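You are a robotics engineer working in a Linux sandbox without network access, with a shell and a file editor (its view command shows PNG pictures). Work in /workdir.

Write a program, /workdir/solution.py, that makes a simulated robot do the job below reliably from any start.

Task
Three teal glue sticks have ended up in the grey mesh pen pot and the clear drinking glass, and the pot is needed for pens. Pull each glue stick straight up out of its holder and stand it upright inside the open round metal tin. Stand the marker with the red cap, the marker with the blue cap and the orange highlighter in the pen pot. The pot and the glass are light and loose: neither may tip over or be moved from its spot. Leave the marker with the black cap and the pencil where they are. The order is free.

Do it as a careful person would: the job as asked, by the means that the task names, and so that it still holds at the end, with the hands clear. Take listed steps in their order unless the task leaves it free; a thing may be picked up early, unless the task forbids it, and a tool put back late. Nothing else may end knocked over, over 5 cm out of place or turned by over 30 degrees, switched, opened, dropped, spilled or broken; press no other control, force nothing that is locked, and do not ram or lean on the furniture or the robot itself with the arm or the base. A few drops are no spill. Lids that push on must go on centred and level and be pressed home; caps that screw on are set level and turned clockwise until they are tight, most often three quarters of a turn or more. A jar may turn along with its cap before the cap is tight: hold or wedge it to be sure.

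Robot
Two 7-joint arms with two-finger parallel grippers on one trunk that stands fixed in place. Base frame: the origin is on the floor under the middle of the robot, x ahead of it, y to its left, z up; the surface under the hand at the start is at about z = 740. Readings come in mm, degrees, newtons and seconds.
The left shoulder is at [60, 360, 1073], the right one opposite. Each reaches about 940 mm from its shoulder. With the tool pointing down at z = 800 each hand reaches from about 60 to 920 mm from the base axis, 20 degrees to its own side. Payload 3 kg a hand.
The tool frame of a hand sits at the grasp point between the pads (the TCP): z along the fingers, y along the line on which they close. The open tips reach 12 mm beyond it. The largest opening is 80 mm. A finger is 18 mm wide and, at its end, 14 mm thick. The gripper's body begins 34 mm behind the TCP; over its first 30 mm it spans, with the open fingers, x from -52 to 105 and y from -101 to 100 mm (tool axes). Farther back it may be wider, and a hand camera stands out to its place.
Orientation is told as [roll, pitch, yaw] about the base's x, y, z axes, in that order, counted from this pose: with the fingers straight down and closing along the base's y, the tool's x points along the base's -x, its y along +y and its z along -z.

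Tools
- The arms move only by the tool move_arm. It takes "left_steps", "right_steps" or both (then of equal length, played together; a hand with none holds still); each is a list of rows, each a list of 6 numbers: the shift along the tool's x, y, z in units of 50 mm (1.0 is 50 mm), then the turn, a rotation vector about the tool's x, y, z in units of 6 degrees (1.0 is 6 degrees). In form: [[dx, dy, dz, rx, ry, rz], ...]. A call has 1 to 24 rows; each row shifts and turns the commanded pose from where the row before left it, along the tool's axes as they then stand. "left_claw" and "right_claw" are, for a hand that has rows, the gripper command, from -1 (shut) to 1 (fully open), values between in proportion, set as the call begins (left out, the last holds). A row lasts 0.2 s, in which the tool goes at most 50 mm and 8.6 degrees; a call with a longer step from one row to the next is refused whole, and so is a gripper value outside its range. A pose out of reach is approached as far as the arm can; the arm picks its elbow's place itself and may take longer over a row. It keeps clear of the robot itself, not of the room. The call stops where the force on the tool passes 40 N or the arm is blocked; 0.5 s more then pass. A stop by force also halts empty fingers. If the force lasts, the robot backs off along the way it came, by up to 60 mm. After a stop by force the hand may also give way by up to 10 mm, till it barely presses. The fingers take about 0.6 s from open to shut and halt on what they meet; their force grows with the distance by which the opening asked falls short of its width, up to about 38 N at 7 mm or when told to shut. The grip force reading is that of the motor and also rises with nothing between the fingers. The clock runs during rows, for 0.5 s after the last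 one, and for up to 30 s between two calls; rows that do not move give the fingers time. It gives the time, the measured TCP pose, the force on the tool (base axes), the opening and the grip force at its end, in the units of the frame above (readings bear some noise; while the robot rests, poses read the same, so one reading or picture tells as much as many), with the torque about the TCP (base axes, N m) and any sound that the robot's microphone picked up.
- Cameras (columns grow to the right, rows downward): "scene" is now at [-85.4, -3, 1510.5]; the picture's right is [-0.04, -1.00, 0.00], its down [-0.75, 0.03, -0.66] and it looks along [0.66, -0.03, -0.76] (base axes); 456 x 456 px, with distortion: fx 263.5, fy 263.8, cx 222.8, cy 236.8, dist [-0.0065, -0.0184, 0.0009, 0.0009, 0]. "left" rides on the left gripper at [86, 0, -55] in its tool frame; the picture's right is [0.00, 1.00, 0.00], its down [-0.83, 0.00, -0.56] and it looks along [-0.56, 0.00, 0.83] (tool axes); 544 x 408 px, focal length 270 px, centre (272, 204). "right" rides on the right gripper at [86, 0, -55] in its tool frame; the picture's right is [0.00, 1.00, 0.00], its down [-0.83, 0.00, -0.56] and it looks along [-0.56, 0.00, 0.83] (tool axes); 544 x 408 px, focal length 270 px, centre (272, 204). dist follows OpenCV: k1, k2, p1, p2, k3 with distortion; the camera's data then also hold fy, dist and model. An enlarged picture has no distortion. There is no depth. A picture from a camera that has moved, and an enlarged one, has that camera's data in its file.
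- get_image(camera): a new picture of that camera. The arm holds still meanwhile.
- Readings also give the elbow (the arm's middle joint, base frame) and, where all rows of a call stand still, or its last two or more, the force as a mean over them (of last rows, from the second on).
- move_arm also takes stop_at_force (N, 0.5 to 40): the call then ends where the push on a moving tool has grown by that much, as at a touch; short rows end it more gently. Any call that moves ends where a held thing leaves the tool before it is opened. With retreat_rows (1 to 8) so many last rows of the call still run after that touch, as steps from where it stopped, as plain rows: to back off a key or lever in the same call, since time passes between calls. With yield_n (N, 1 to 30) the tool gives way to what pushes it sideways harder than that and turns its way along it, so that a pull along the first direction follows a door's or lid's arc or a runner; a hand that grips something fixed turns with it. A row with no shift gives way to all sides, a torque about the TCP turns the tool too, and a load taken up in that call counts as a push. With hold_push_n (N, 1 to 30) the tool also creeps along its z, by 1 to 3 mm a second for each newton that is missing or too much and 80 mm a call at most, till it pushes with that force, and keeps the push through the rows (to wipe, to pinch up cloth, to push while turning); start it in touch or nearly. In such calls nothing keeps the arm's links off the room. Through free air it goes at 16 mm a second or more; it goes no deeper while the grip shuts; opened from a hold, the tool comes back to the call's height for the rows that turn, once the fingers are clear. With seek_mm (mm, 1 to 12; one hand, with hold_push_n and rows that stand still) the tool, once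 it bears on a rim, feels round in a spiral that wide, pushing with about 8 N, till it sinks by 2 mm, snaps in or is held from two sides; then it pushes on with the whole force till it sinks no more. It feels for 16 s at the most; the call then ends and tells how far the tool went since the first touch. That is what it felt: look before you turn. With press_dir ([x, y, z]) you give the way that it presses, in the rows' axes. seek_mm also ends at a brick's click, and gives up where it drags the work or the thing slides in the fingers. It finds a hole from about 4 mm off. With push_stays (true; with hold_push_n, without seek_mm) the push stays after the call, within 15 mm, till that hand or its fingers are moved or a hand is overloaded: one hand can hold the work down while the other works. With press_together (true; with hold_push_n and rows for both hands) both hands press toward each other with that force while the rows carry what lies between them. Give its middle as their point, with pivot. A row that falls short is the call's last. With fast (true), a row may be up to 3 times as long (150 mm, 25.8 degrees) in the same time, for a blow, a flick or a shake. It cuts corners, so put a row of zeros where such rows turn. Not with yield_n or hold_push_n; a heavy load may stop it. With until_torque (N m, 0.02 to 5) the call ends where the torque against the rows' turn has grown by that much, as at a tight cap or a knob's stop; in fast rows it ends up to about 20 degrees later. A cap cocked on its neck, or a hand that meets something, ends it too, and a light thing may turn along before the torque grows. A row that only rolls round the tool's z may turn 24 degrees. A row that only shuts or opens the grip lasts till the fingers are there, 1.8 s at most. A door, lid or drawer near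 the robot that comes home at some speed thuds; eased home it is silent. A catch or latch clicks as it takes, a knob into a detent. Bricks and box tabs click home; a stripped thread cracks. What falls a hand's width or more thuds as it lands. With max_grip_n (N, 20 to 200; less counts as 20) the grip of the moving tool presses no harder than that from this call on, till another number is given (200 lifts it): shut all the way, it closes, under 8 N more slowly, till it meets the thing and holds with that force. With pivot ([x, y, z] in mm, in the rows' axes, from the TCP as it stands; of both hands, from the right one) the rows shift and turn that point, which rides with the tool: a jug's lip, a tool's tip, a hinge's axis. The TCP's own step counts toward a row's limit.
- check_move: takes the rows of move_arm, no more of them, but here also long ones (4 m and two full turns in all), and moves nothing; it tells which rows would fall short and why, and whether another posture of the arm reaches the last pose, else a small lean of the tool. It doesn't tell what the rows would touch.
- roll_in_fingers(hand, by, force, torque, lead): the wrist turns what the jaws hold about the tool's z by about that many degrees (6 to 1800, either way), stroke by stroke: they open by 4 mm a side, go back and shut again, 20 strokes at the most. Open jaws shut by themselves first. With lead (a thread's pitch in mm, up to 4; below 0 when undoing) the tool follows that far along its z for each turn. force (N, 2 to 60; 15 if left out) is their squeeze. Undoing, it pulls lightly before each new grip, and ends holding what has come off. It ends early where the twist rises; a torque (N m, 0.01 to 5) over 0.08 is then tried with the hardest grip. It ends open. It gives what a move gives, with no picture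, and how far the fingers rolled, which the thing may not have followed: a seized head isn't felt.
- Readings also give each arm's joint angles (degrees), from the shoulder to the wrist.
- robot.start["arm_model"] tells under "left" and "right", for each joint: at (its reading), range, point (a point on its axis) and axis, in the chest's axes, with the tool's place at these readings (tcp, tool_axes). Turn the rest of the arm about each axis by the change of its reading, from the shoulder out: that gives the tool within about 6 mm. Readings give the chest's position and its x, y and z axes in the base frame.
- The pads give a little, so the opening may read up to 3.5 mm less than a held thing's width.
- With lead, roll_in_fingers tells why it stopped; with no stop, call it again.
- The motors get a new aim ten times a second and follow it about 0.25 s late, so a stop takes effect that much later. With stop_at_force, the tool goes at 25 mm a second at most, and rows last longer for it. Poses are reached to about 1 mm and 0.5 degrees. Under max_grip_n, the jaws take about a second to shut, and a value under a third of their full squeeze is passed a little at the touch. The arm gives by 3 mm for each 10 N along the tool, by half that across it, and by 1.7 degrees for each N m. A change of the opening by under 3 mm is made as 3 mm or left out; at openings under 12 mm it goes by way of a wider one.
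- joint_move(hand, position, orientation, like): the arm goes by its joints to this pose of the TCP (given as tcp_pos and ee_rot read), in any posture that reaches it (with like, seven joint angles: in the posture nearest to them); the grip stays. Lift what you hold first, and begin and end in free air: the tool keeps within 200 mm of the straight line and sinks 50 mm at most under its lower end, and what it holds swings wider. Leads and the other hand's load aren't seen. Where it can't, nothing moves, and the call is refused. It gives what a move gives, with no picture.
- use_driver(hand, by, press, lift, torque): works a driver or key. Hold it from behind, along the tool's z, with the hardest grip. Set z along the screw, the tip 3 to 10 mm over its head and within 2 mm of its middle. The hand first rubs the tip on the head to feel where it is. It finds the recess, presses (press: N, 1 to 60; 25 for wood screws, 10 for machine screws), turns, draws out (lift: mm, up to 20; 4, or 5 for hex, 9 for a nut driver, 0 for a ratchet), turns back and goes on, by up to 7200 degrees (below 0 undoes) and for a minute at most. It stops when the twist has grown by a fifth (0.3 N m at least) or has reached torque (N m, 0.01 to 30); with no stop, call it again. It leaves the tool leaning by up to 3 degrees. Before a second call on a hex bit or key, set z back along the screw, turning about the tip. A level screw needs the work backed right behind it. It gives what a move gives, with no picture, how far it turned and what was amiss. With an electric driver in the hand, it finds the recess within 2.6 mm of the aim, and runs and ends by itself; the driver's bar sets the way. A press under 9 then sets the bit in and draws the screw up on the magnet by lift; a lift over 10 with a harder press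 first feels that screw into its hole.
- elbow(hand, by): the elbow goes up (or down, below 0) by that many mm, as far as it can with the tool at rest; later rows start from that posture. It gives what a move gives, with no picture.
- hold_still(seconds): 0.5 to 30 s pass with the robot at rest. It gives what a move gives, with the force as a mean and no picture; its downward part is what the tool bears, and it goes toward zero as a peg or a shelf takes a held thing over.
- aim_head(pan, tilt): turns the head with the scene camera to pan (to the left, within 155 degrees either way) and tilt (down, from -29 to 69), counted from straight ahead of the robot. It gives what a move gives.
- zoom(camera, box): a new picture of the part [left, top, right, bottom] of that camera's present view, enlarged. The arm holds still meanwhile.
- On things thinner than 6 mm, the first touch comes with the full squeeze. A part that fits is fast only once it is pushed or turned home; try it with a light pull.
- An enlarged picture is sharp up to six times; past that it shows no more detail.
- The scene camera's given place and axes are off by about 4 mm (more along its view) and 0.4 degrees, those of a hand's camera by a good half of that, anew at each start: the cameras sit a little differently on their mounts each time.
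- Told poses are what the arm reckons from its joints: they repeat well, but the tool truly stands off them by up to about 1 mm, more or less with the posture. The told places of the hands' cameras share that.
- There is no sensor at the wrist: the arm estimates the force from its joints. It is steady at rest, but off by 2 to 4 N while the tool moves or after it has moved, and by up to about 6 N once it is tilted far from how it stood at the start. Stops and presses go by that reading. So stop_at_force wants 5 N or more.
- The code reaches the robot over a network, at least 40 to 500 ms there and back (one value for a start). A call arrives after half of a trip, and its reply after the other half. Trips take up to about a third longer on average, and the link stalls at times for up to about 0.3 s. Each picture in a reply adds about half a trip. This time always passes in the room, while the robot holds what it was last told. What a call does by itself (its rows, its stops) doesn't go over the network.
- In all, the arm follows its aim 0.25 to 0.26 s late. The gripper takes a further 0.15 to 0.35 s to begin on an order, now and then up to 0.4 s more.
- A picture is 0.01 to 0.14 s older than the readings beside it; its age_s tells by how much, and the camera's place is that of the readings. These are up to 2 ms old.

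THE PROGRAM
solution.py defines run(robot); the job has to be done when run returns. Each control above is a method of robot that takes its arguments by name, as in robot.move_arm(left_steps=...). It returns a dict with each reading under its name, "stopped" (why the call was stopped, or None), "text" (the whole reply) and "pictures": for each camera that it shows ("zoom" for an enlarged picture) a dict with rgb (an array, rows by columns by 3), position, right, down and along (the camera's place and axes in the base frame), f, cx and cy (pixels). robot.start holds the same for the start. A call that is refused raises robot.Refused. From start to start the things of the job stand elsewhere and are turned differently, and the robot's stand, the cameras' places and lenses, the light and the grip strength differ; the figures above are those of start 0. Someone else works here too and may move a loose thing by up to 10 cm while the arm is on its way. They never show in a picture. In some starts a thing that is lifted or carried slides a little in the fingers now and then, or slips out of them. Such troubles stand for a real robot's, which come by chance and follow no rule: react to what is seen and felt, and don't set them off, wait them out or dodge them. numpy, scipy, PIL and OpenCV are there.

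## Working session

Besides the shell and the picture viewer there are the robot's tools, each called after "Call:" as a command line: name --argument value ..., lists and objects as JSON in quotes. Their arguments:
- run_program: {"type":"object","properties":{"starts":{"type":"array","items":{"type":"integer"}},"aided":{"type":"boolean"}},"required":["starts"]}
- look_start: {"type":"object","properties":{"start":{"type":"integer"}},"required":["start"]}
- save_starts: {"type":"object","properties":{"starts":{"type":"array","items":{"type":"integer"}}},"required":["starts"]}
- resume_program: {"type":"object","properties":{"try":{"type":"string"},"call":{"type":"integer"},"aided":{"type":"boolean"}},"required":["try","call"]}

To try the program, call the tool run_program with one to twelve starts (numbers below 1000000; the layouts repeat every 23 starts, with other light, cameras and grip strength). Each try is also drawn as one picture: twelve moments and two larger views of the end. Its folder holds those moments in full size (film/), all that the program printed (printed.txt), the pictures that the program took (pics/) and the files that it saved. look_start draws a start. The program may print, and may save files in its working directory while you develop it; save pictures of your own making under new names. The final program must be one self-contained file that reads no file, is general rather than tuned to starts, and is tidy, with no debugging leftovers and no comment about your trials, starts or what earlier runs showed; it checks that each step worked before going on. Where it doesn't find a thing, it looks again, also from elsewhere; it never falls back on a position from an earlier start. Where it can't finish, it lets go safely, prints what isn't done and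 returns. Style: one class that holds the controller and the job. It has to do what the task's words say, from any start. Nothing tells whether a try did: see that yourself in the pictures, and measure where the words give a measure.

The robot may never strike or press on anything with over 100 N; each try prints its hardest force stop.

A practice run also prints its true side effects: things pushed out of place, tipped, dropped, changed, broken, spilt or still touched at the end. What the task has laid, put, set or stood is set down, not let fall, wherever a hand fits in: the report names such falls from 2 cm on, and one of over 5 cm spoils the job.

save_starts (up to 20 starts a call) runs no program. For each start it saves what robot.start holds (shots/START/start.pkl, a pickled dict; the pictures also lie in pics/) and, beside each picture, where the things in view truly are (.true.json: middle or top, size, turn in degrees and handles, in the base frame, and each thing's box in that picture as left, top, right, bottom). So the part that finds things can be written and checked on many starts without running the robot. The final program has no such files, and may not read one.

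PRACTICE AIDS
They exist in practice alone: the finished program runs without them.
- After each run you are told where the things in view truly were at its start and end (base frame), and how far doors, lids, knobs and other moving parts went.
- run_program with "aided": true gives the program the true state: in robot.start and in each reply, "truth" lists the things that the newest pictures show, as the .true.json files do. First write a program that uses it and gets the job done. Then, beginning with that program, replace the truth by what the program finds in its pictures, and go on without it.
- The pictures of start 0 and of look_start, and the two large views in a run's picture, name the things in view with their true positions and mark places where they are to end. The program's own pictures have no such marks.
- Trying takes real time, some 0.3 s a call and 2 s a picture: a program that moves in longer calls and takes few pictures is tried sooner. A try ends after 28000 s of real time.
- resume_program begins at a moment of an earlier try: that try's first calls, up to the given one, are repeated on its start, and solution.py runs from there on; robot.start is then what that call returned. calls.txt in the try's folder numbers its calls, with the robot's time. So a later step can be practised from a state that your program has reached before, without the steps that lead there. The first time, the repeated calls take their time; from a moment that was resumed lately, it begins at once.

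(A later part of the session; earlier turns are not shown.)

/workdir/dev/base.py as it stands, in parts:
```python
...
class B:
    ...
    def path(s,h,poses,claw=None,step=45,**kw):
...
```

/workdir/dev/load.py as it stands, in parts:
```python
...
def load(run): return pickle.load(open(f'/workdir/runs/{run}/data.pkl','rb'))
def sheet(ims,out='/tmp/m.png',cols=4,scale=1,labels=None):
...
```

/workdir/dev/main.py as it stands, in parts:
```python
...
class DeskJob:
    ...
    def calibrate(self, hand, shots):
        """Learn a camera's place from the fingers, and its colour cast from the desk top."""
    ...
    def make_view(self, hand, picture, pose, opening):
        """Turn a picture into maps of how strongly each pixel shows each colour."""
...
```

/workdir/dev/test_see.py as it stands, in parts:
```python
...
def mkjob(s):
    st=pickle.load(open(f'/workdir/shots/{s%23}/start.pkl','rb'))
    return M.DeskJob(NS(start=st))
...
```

```bash
cd /workdir; cat dev/test_see.py dev/load.py dev/base.py dev/mont.py; cat solution.py | head -150
```

```text
import sys,time
from load import *
from base import rot_of
import importlib, main as M
from types import SimpleNamespace as NS
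def mkjob(s):
    st=pickle.load(open(f'/workdir/shots/{s%23}/start.pkl','rb'))
    return M.DeskJob(NS(start=st))
def terr(rod,truth):
    mid=rod.tail+rod.kind.length/2*rod.axis
    nm={'glue stick':'glue stick','highlighter':'highlighter'}.get(rod.name,'marker pen')
    t=min([t for t in truth if t['name']==nm],key=lambda t:np.linalg.norm(np.array(t['centre'])-mid),default=None)
    if t is None: return '?'
    if nm=='glue stick': return f"top{np.round((rod.tail+97*rod.axis)[:2]-t['centre'][:2],1)} lean {np.degrees(np.arccos(rod.axis[2])):.0f}"
    return f"{np.round(mid-t['centre'],1)[:2]} {(M.bearing(rod.axis)-t['yaw']+180)%360-180:.1f} z{rod.axis[2]:.2f}"
if __name__=='__main__':
  ims=[]
  for s in map(int,sys.argv[1:]):
    D=load(f'009_start{s}'); J=mkjob(s); truth=[t for d in D for t in d['truth'] if 'centre' in t]
    T={k:np.array([t for t in truth if t['name']==n][0]['centre'][:2]) for k,n in(('pot','pen pot'),('tin','cable tin'),('glass','tumbler'))}
    t0=time.time()
    for h in M.SIDE: J.calibrate(h,[(d['pic'],d['pose']) for d in D if d['hand']==h and d['tag'] in('start','survey')])
    V=lambda tag,h=None:[J.make_view(d['hand'],d['pic'],d['pose'],d['w']) for d in D if d['tag']==tag and h in(None,d['hand'])]
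    sv=V('survey'); J.map_desk(sv)
    ims.append(np.dstack([(J.desk['edge']>0)*120,np.clip(J.desk['clutter']*3,0,255),J.desk['edge']*0]))
    o=f'{s}: '
    for n in ('tin','pot','glass'):
        c,q=J.fit_holder(n,sv,(440,-520),(860,400)); J.set_holder(n,c); o+=f'{n} {np.round(c-T[n],1)} {q:.2f}; '
    print(o,round(time.time()-t0,1))
    o='   desk: '
    for n in M.RODS:
        r=J.find_rod(n,sv,None)
        if r: 
            o+=f'{n[:4]} {r.quality:.2f} {terr(r,truth)}; '
            if r.quality>.42:
                J.rods.append(r); r=J.find_rod(n,sv,None); o+=f'(next {r.quality if r else 0:.2f}) '
    print(o,round(time.time()-t0,1))
    for n in ('pot','glass','tin'):
        vs=V(n,'right'); o=f'   {n}: '
        for sub in (vs[:2],vs[2:])+((V(n,'left'),) if n=='pot' else ()):
            c,q=J.fit_holder(n,sub,T[n]-13,T[n]+15); o+=f'{np.round(c-T[n],1)} {q:.2f}; '
        J.refit_holder(n,vs[:2])
        for k in range(3):
            r=J.find_rod('glue stick',vs[:2],n)
            if not r: break
            o+=f' | {r.quality:.2f} {terr(r,truth)}'
            if r.quality<.22: break
            J.rods.append(r)
        if n!='tin' or 1: print(o,round(time.time()-t0,1))
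  sheet(ims,cols=4,scale=.6)
import pickle,glob,numpy as np
from PIL import Image, ImageDraw
def load(run): return pickle.load(open(f'/workdir/runs/{run}/data.pkl','rb'))
def sheet(ims,out='/tmp/m.png',cols=4,scale=1,labels=None):
    ims=[Image.fromarray(np.ascontiguousarray(i).astype(np.uint8)).convert('RGB') for i in ims]
    w=max(i.width for i in ims);h=max(i.height for i in ims)
    W=Image.new('RGB',(w*cols,h*((len(ims)+cols-1)//cols))); d=ImageDraw.Draw(W)
    for k,i in enumerate(ims):
        W.paste(i,(w*(k%cols),h*(k//cols)))
        if labels: d.text((w*(k%cols)+3,h*(k//cols)+3),str(labels[k]),fill=(255,0,255))
    if scale!=1: W=W.resize((int(W.width*scale),int(W.height*scale)),Image.LANCZOS)
    W.save(out)
import numpy as np, time, pickle
from scipy.spatial.transform import Rotation as Rot
R0=np.diag([-1.,1.,-1.])
def rot_of(rpy): return Rot.from_euler('xyz',rpy,degrees=True).as_matrix()@R0
def rpy_of(R): return Rot.from_matrix(R@R0).as_euler('xyz',degrees=True)
def ori(yaw,pitch=0): return rot_of([0,pitch,yaw])
class B:
    def __init__(s,robot):
        s.r=robot; s.last=robot.start; s.aim={h:s.pose(h) for h in ('left','right')}
    def pose(s,h): return np.array(s.last[h+'_tcp_pos'],float),rot_of(s.last[h+'_ee_rot'])
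    def rows(s,p0,Ra,p,R,step=45,turn=8):
        p=np.array(p,float)
        rv=Rot.from_matrix(Ra.T@R).as_rotvec()
        n=int(max(1,np.ceil(np.linalg.norm(p-p0)/step),np.ceil(np.degrees(np.linalg.norm(rv))/turn)))
        out=[];Rc=Ra
        for i in range(n):
            out.append(list(Rc.T@(p-p0)/n/50)+list(np.degrees(rv)/n/6))
            Rc=Rc@Rot.from_rotvec(rv/n).as_matrix()
        return [[float(x) for x in r] for r in out]
    def show(s,h,tag=''):
        L=s.last
        print(tag,h,L[h+'_tcp_pos'],L[h+'_ee_rot'],'w',L[h+'_grip_width'],L[h+'_grip_force'],'F',L[h+'_ft_force'],'q',[round(x) for x in L[h+'_joint angles']],L['stopped'] or '','t',L['time'],[l for l in L['text'].split('\n') if 'sound' in l or 'heard' in l] or '')
    def path(s,h,poses,claw=None,step=45,**kw):
        p0,Ra=s.aim[h]; rows=[]
        for p,R in poses:
            if R is None: R=Ra
            rows+=s.rows(p0,Ra,p,R,step); p0,Ra=np.array(p,float),R
        while rows:
            a={h+'_steps':rows[:24]}; rows=rows[24:]
            if claw is not None: a[h+'_claw']=claw
            s.last=s.r.move_arm(**a,**kw)
            if s.last['stopped']: break
        s.show(h,'go %s'%np.round(p0,1))
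        s.aim[h]=(p0,Ra)
        if s.last['stopped'] or np.linalg.norm(s.pose(h)[0]-p0)>4: s.aim[h]=s.pose(h)
        return s.last
    def go(s,h,p,R=None,**kw): return s.path(h,[(p,R)],**kw)
    def grip(s,h,w,**kw):
        s.last=s.r.move_arm(**{h+'_steps':[[0]*6],h+'_claw':w/40-1},**kw); s.show(h,'grip %s'%w)
    def truth(s,name,cam='scene'):
        return [t for t in s.last['truth'] if t['name']==name]
    def tr(s,names=('glue stick','pen pot','tumbler','cable tin','marker pen','highlighter')):
        print('   T:',' '.join('%s%s/%s/%s'%(t['name'][:4],[int(x) for x in t['centre']],t['yaw'],t['tilt']) for t in s.last['truth'] if t['name'] in names))
CAMP=np.array([86.,0,-55]); a_=np.radians(34.2)
CAMR=np.array([[0,1,0],[-np.cos(a_),0,-np.sin(a_)],[-np.sin(a_),0,np.cos(a_)]]).T  # columns right,down,along in tool
def look(cam,target,down):
    cam=np.array(cam,float); al=np.array(target,float)-cam; al/=np.linalg.norm(al)
    d=np.array(down,float); d-=al*(d@al); d/=np.linalg.norm(d)
    Rc=np.c_[np.cross(d,al),d,al]
    R=Rc@CAMR.T
    return cam-R@CAMP,R
def project(pic,P):
    d=np.asarray(P,float)-pic['position']; z=d@pic['along']
    return np.stack([pic['cx']+pic['f']*(d@pic['right'])/z,pic['cy']+pic['f']*(d@pic['down'])/z],-1)
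class Rec(B):
    def __init__(s,robot):
        super().__init__(robot); s.data=[]; s.show=lambda *a:None
        for h in ('left','right'): s.data.append(dict(tag='start',hand=h,pic=robot.start['pictures'][h],pose=s.pose(h),w=robot.start[h+'_grip_width'],truth=robot.start['truth']))
    def snap(s,h,tag,pts=None):
        p,R=s.pose(h)
        if pts is None:
            r=s.r.get_image(camera=h); pic=r['pictures'][h]
        else:
            A=R@CAMR; cam=dict(position=p+R@CAMP,right=A[:,0],down=A[:,1],along=A[:,2],f=s.r.start['pictures'][h]['f'],cx=272,cy=204)
            uv=project(cam,pts); lo=np.maximum(uv.min(0)-8,0); hi=np.minimum(uv.max(0)+8,[544,408])
            r=s.r.zoom(camera=h,box=[int(lo[0]),int(lo[1]),int(hi[0]),int(hi[1])]); pic=r['pictures']['zoom']
        s.data.append(dict(tag=tag,hand=h,pic=pic,pose=(p,R),w=s.last[h+'_grip_width'],truth=r['truth']))
        return r
    def save(s): pickle.dump(s.data,open('data.pkl','wb'))
def cyl(c,r,z0,z1):
    a=np.linspace(0,2*np.pi,12,endpoint=False)
    return np.array([[c[0]+r*np.cos(t),c[1]+r*np.sin(t),z] for t in a for z in (z0,z1)])
import sys
from PIL import Image, ImageDraw
def mont(files,out,cols=3,scale=1):
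    ims=[Image.open(f).convert('RGB') for f in files]
    w=max(i.width for i in ims);h=max(i.height for i in ims)
    rows=(len(ims)+cols-1)//cols
    W=Image.new('RGB',(w*cols,h*rows))
    d=ImageDraw.Draw(W)
    for k,i in enumerate(ims):
        W.paste(i,(w*(k%cols),h*(k//cols))); d.text((w*(k%cols)+3,h*(k//cols)+3),files[k].split('/')[-1][:-4],fill=(255,0,0))
    if scale!=1: W=W.resize((int(W.width*scale),int(W.height*scale)),Image.LANCZOS)
    W.save(out)
if __name__=='__main__':
    mont(sys.argv[3:],'/tmp/m.png',int(sys.argv[1]),float(sys.argv[2]))
import numpy as np, time, pickle
from scipy.spatial.transform import Rotation as Rot
R0=np.diag([-1.,1.,-1.])
def rot_of(rpy): return Rot.from_euler('xyz',rpy,degrees=True).as_matrix()@R0
def rpy_of(R): return Rot.from_matrix(R@R0).as_euler('xyz',degrees=True)
def ori(yaw,pitch=0): return rot_of([0,pitch,yaw])
class B:
    def __init__(s,robot):
        s.r=robot; s.last=robot.start; s.aim={h:s.pose(h) for h in ('left','right')}
    def pose(s,h): return np.array(s.last[h+'_tcp_pos'],float),rot_of(s.last[h+'_ee_rot'])
    def rows(s,p0,Ra,p,R,step=45,turn=8):
        p=np.array(p,float)
        rv=Rot.from_matrix(Ra.T@R).as_rotvec()
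        n=int(max(1,np.ceil(np.linalg.norm(p-p0)/step),np.ceil(np.degrees(np.linalg.norm(rv))/turn)))
        out=[];Rc=Ra
        for i in range(n):
            out.append(list(Rc.T@(p-p0)/n/50)+list(np.degrees(rv)/n/6))
            Rc=Rc@Rot.from_rotvec(rv/n).as_matrix()
        return [[float(x) for x in r] for r in out]
    def show(s,h,tag=''):
        L=s.last
        print(tag,h,L[h+'_tcp_pos'],L[h+'_ee_rot'],'w',L[h+'_grip_width'],L[h+'_grip_force'],'F',L[h+'_ft_force'],'q',[round(x) for x in L[h+'_joint angles']],L['stopped'] or '','t',L['time'],[l for l in L['text'].split('\n') if 'sound' in l or 'heard' in l] or '')
    def path(s,h,poses,claw=None,step=45,**kw):
        p0,Ra=s.aim[h]; rows=[]
        for p,R in poses:
            if R is None: R=Ra
            rows+=s.rows(p0,Ra,p,R,step); p0,Ra=np.array(p,float),R
        while rows:
            a={h+'_steps':rows[:24]}; rows=rows[24:]
            if claw is not None: a[h+'_claw']=claw
            s.last=s.r.move_arm(**a,**kw)
            if s.last['stopped']: break
        s.show(h,'go %s'%np.round(p0,1))
        s.aim[h]=(p0,Ra)
        if s.last['stopped'] or np.linalg.norm(s.pose(h)[0]-p0)>4: s.aim[h]=s.pose(h)
        return s.last
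    def go(s,h,p,R=None,**kw): return s.path(h,[(p,R)],**kw)
    def grip(s,h,w,**kw):
        s.last=s.r.move_arm(**{h+'_steps':[[0]*6],h+'_claw':w/40-1},**kw); s.show(h,'grip %s'%w)
    def truth(s,name,cam='scene'):
        return [t for t in s.last['truth'] if t['name']==name]
    def tr(s,names=('glue stick','pen pot','tumbler','cable tin','marker pen','highlighter')):
        print('   T:',' '.join('%s%s/%s/%s'%(t['name'][:4],[int(x) for x in t['centre']],t['yaw'],t['tilt']) for t in s.last['truth'] if t['name'] in names))
CAMP=np.array([86.,0,-55]); a_=np.radians(34.2)
CAMR=np.array([[0,1,0],[-np.cos(a_),0,-np.sin(a_)],[-np.sin(a_),0,np.cos(a_)]]).T  # columns right,down,along in tool
def look(cam,target,down):
    cam=np.array(cam,float); al=np.array(target,float)-cam; al/=np.linalg.norm(al)
    d=np.array(down,float); d-=al*(d@al); d/=np.linalg.norm(d)
    Rc=np.c_[np.cross(d,al),d,al]
    R=Rc@CAMR.T
    return cam-R@CAMP,R
def project(pic,P):
    d=np.asarray(P,float)-pic['position']; z=d@pic['along']
    return np.stack([pic['cx']+pic['f']*(d@pic['right'])/z,pic['cy']+pic['f']*(d@pic['down'])/z],-1)
class Rec(B):
    def __init__(s,robot):
        super().__init__(robot); s.data=[]; s.show=lambda *a:None
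        for h in ('left','right'): s.data.append(dict(tag='start',hand=h,pic=robot.start['pictures'][h],pose=s.pose(h),w=robot.start[h+'_grip_width'],truth=robot.start['truth']))
    def snap(s,h,tag,pts=None):
        p,R=s.pose(h)
        if pts is None:
            r=s.r.get_image(camera=h); pic=r['pictures'][h]
        else:
            A=R@CAMR; cam=dict(position=p+R@CAMP,right=A[:,0],down=A[:,1],along=A[:,2],f=s.r.start['pictures'][h]['f'],cx=272,cy=204)
            uv=project(cam,pts); lo=np.maximum(uv.min(0)-8,0); hi=np.minimum(uv.max(0)+8,[544,408])
            r=s.r.zoom(camera=h,box=[int(lo[0]),int(lo[1]),int(hi[0]),int(hi[1])]); pic=r['pictures']['zoom']
        s.data.append(dict(tag=tag,hand=h,pic=pic,pose=(p,R),w=s.last[h+'_grip_width'],truth=r['truth']))
        return r
    def save(s): pickle.dump(s.data,open('data.pkl','wb'))
def cyl(c,r,z0,z1):
    a=np.linspace(0,2*np.pi,12,endpoint=False)
    return np.array([[c[0]+r*np.cos(t),c[1]+r*np.sin(t),z] for t in a for z in (z0,z1)])
def run(robot):
    b=Rec(robot)
    b.go('left',[500,330,1080],ori(0)); b.snap('left','survey')
    b.go('right',[500,-110,1080],ori(0)); b.snap('right','survey')
    b.go('right',[500,-330,1080],ori(0)); r=b.snap('right','survey')
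    T={t['name']:t for d in b.data for t in d['truth']}
    b.go('left',[500,110,1080],ori(0)); b.snap('left','survey')
    pens=[t for t in b.data[-1]['truth'] if t['name'] in('marker pen','highlighter')]
    pot,tin,gl=[np.array(T[n]['centre']) for n in('pen pot','cable tin','tumbler')]
    for t in pens[:3]:
        c=np.array(t['centre'])
        if c[1]<-100: continue
        b.go('left',[c[0],c[1],930]); b.snap('left','pen',cyl(c,80,740,760))
    b.go('left',[pot[0]-20,pot[1],930]); b.snap('left','pot',cyl(pot,45,740,845))
    b.go('left',[500,380,1080])
    for name,c,r,z,d in (('pot',pot,45,900,55),('glass',gl,45,905,55),('tin',tin,85,950,70)):
        for dy in (-d,d,0):
            b.go('right',[c[0]-10,c[1]+dy,z if dy else z-20]); b.snap('right',name,cyl(c,r,740,845))
    b.save()
```

```bash
cd /workdir; sed -n 240,372p dev/main.py
```

```text
            self.shift(hand, np.array([x, y, self.cruise_height()]), speed=80 if self.held else 120)

    def park(self, hand):
        position, aim = np.array([480, 390 * SIDE[hand], 1080.0]), self.aim[hand]
        if np.linalg.norm(aim.position - position) > 10 or abs(aim.yaw) > 5:
            self.travel(hand, position)

    def make_room_for(self, hand):
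        self.park("left" if hand == "right" else "right")

    def reaches(self, hand, goals):
        rows = [row for row, _ in self.plan_rows(hand, goals, 200, 45)]
        try:
            return "fall short" not in self.robot.check_move(**{hand + "_steps": rows})["text"]
        except self.robot.Refused:
            return False

    # ---------------------------------------------------------------- pictures

    @staticmethod
    def project(view, points):
        """Pixel columns and rows of points in the base frame."""
        local = (points - view.position) @ view.axes
        scale = view.f / np.maximum(local[..., 2], 1.0)
        return view.cx - 0.5 + scale * local[..., 0], view.cy - 0.5 + scale * local[..., 1]

    def sample(self, view, image, points):
        """The image's values at a two-dimensional array of points; zero outside the picture."""
        u, v = self.project(view, points)
        return cv2.remap(image, u.astype(np.float32), v.astype(np.float32), cv2.INTER_LINEAR)

    @staticmethod
    def camera_of(picture, error=(0, 0, 0)):
        axes = np.column_stack([picture["right"], picture["down"], picture["along"]])
        return Record(position=picture["position"] + axes @ CAMERA_AXES.T @ error, axes=axes,
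                      f=picture["f"], cx=picture["cx"], cy=picture["cy"])

    def climb(self, score, start, spread, rounds=12, size=120):
        """Search for the best score around a start by drawing ever closer samples."""
        best, middle = np.array(start, float), np.array(start, float)
        scale = np.diag(np.array(spread, float))
        for _ in range(rounds):
            trials = middle + self.random.standard_normal((size, len(scale))) @ scale
            trials[0] = best
            scores = score(trials)
            elite = trials[np.argsort(-scores)[:size // 8]]
            best, middle = elite[0], elite.mean(0)
            scale = np.vstack([1.1 * (elite - middle) / np.sqrt(len(elite)),
                               0.35 * np.diag(np.linalg.norm(scale, axis=0))])
        return best, scores.max()

    def place_error(self, picture, pose):
        """How far a hand camera sits off its told place, from where it sees the open fingers.

        The black pads meet the grey fingers along two edges that show before any background.
        """
        grey = cv2.GaussianBlur(picture["rgb"].astype(np.float32).mean(2), (0, 0), 0.7)
        along = np.linspace(0, 1, 12)[:, None]
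        edges = np.concatenate([[8.75, 49.6, -4] + along * [0, 0, 11],
                                [-6.5, 48.3, -5.5] + along * [13.5, 0, 0]])
        edges = np.concatenate([edges, edges * [1, -1, 1]])
        outward = np.sign(edges[:, 1:2]) * [0, 1, 0]
        view, (position, axes) = self.camera_of(picture), pose

        def contrast(errors, width):
            dark, light = (self.sample(view, grey, position + (points - errors[:, None]) @ axes.T)
                           for points in (edges - width * outward, edges + width * outward))
            return np.maximum(light - dark, -20).mean(1)

        grid = np.array(list(product(np.arange(-9.0, 9.5), repeat=3)))
        start = grid[np.argmax(contrast(grid, 1.0))]
        return self.climb(lambda errors: contrast(errors, 0.4), start, [0.7] * 3)[0]

    def calibrate(self, hand, shots):
        """Learn a camera's place from the fingers, and its colour cast from the desk top."""
        pixels = np.concatenate([picture["rgb"][:270].reshape(-1, 3) for picture, _ in shots]) + 4.0
        yellow = np.log(pixels[:, 1] / pixels[:, 2])
        bright = pixels[:, 1] > 0.7 * np.percentile(pixels[:, 1], 80)
        desk = pixels[bright & (abs(yellow - np.median(yellow[bright])) < 0.12)]
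        self.cameras[hand] = Record(gain=(DESK_RGB / np.median(desk, 0)).astype(np.float32),
                                    error=np.median([self.place_error(*shot) for shot in shots], 0))

    def make_view(self, hand, picture, pose, opening):
        """Turn a picture into maps of how strongly each pixel shows each colour."""
        camera = self.cameras[hand]
        view = self.camera_of(picture, camera.error)
        blur = 0.6 if view.f < 400 else 1.1
        rgb = (cv2.GaussianBlur(picture["rgb"].astype(np.float32), (0, 0), blur) + 4) * camera.gain
        red, blue = np.log(rgb[..., 0] / rgb[..., 1]), np.log(rgb[..., 2] / rgb[..., 1])
        view.light = np.log(rgb[..., 1] / np.float32(DESK_RGB[1]))
        view.grey = ramp(np.hypot(red, blue), 0.42, 0.08)
        view.maps = {
            "teal": ramp(-red, 0.1, 0.4) * ramp(blue, 0.3, 0.17) * ramp(blue, -0.42, -0.2),
            "blue": ramp(blue, 0.08, 0.34) * ramp(blue + 0.6 * red, -0.1, 0.05),
            "red": ramp(red, 0.25, 0.65) * ramp(blue + 0.25 * red, -0.25, -0.05),
            "orange": ramp(red, 0.24, 0.45) * ramp(-blue, 0.15, 0.3),
            "white": view.grey * ramp(view.light, -1.5, -0.7),
            "desk": ramp(np.hypot(red - 0.14, blue + 0.45), 0.22, 0.12) * ramp(view.light, -1.3, -1),
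        }
        view.seen = np.ones_like(red)
        position, axes = pose
        hidden = [position + finger @ axes.T for finger in finger_points(opening)]
        view.hand = hand
        for points in hidden:
            self.hide(view, points)
        return view

    def hide(self, view, points):
        """Leave out the part of a view that a convex body covers."""
        hull = cv2.convexHull(np.column_stack(self.project(view, points)).astype(np.int32))
        cv2.fillConvexPoly(view.seen, hull, 0.0)

    def snap(self, hand, points=None):
        """A view from a hand's camera, enlarged round the points if any are given."""
        position, axes = pose = self.measured(hand)
        if points is None:
            picture = self.robot.get_image(camera=hand)["pictures"][hand]
        else:
            wide = self.robot.start["pictures"][hand]
            camera = Record(position=position + axes @ CAMERA_PLACE, axes=axes @ CAMERA_AXES,
                            f=wide["f"], cx=wide["cx"], cy=wide["cy"])
            pixels = np.column_stack(self.project(camera, points))
            low = np.clip(pixels.min(0) - 12, 0, PICTURE - 90)
            high = np.clip(pixels.max(0) + 12, low + 90, PICTURE)
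            box = [int(value) for value in (*low, *high)]
            picture = self.robot.zoom(camera=hand, box=box)["pictures"]["zoom"]
        return self.make_view(hand, picture, pose, self.opening(hand))

    # ----------------------------------------------------------------- holders

    def holder_score(self, name, views, centres, width):
        """How well the views show this holder's edges at each of the centres."""
        shape = HOLDERS[name]
```

```bash
cd /workdir/dev; cat > /tmp/v.py <<'E'
import sys; sys.path.insert(0,'/workdir/dev')
from load import *
ims=[];L=[]
for s in (1,9,10,21):
    D=load(f'009_start{s}')
    for d in D:
        if d['tag']=='pot' and d['hand']=='right': ims.append(d['pic']['rgb']); L.append(s)
sheet(ims,cols=3,scale=.85,labels=L)
E
python3 /tmp/v.py
```

```text
(no output)
```

View /tmp/m.png

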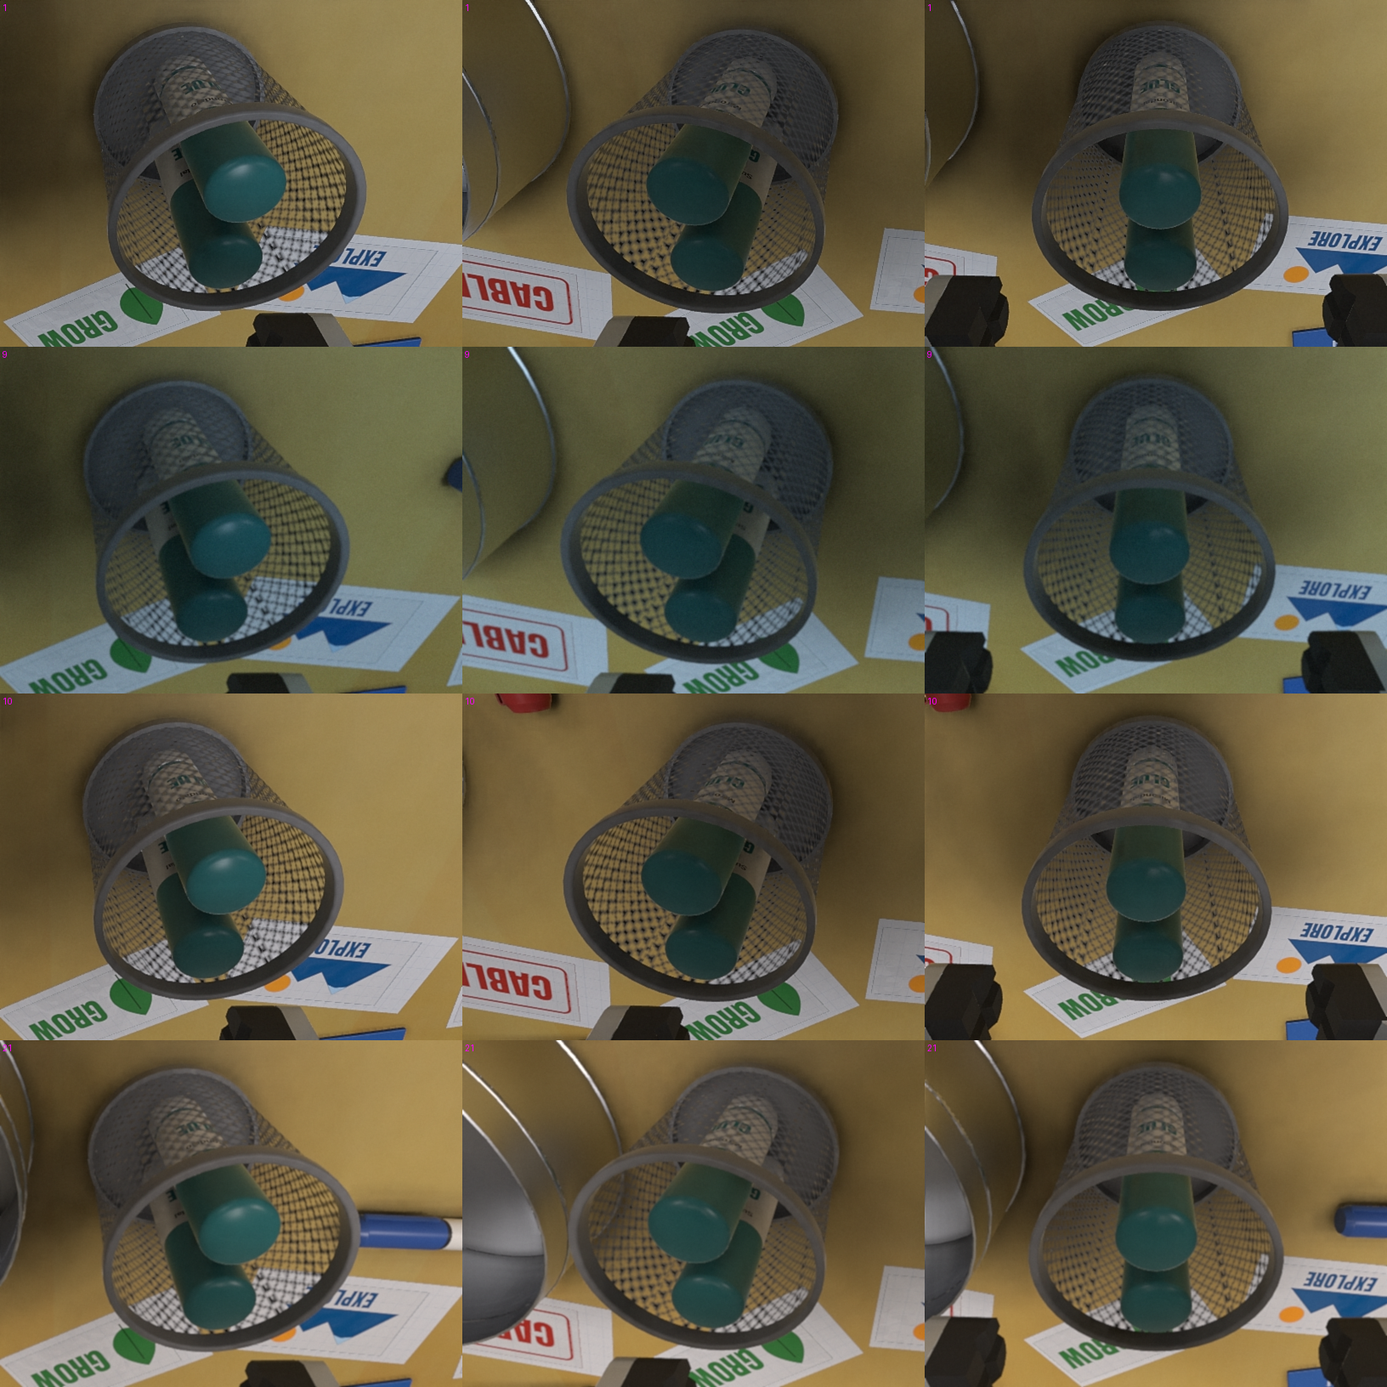

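```bash
cd /workdir/dev; sed -n 372,395p main.py; cat > /tmp/v.py <<'E'
import sys; sys.path.insert(0,'/workdir/dev')
from test_see import *
ims=[];L=[]
for s in (1,9,10,21):
    D=load(f'009_start{s}'); J=mkjob(s)
    for h in M.SIDE: J.calibrate(h,[(d['pic'],d['pose']) for d in D if d['hand']==h and d['tag'] in('start','survey')])
    for d in D:
        if d['tag']=='pot' and d['hand']=='right':
            v=J.make_view(d['hand'],d['pic'],d['pose'],d['w'])
            ims.append(np.dstack([v.maps['white'],v.maps['teal'],v.maps['blue']])*255); L.append(s)
sheet(ims,cols=3,scale=.85,labels=L)
E
python3 /tmp/v.py
```

```text
        shape = HOLDERS[name]
        top, radius, inset = DESK + shape.height, shape.radius, min(width, 1.5)
        # Angle from the far side, then radius and height of a point on it and of one beside it.
        if name == "pot":
            pairs = [(a, radius - inset, top, radius + width, top) for a in range(-105, 106, 7)]
            pairs += [(a, 39 - width, DESK, 39 + width, DESK) for a in range(120, 241, 12)]
        elif name == "tin":
            pairs = [(a, 79.5 - width, top, 79.5 + width, top) for a in range(0, 360, 9)]
        else:
            pairs = [(a, 38.3, top - 0.7, 38.3 + side * (1.2 + width), top - 0.7)
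                     for a in range(0, 360, 12) for side in (-1, 1)]
        angle, *rings = np.array(pairs, float).T
        total = weight = 0
        for view in views:
            away = centres[:, :2] - view.position[:2]
            spokes = heading(np.degrees(np.arctan2(away[:, 1:], away[:, :1])) + angle)
            image = np.dstack([view.grey, view.light, view.seen])
            on, off = (self.sample(view, image, centres[:, None] + spokes * r[:, None] + z[:, None] * UP)
                       for r, z in (rings[:2], rings[2:]))
            darker = (off[..., 1] - on[..., 1]) / 0.6
            if name == "glass":
                contrast = np.clip(darker, -1, 1)
            else:
                contrast = np.maximum(on[..., 0] - off[..., 0],
```

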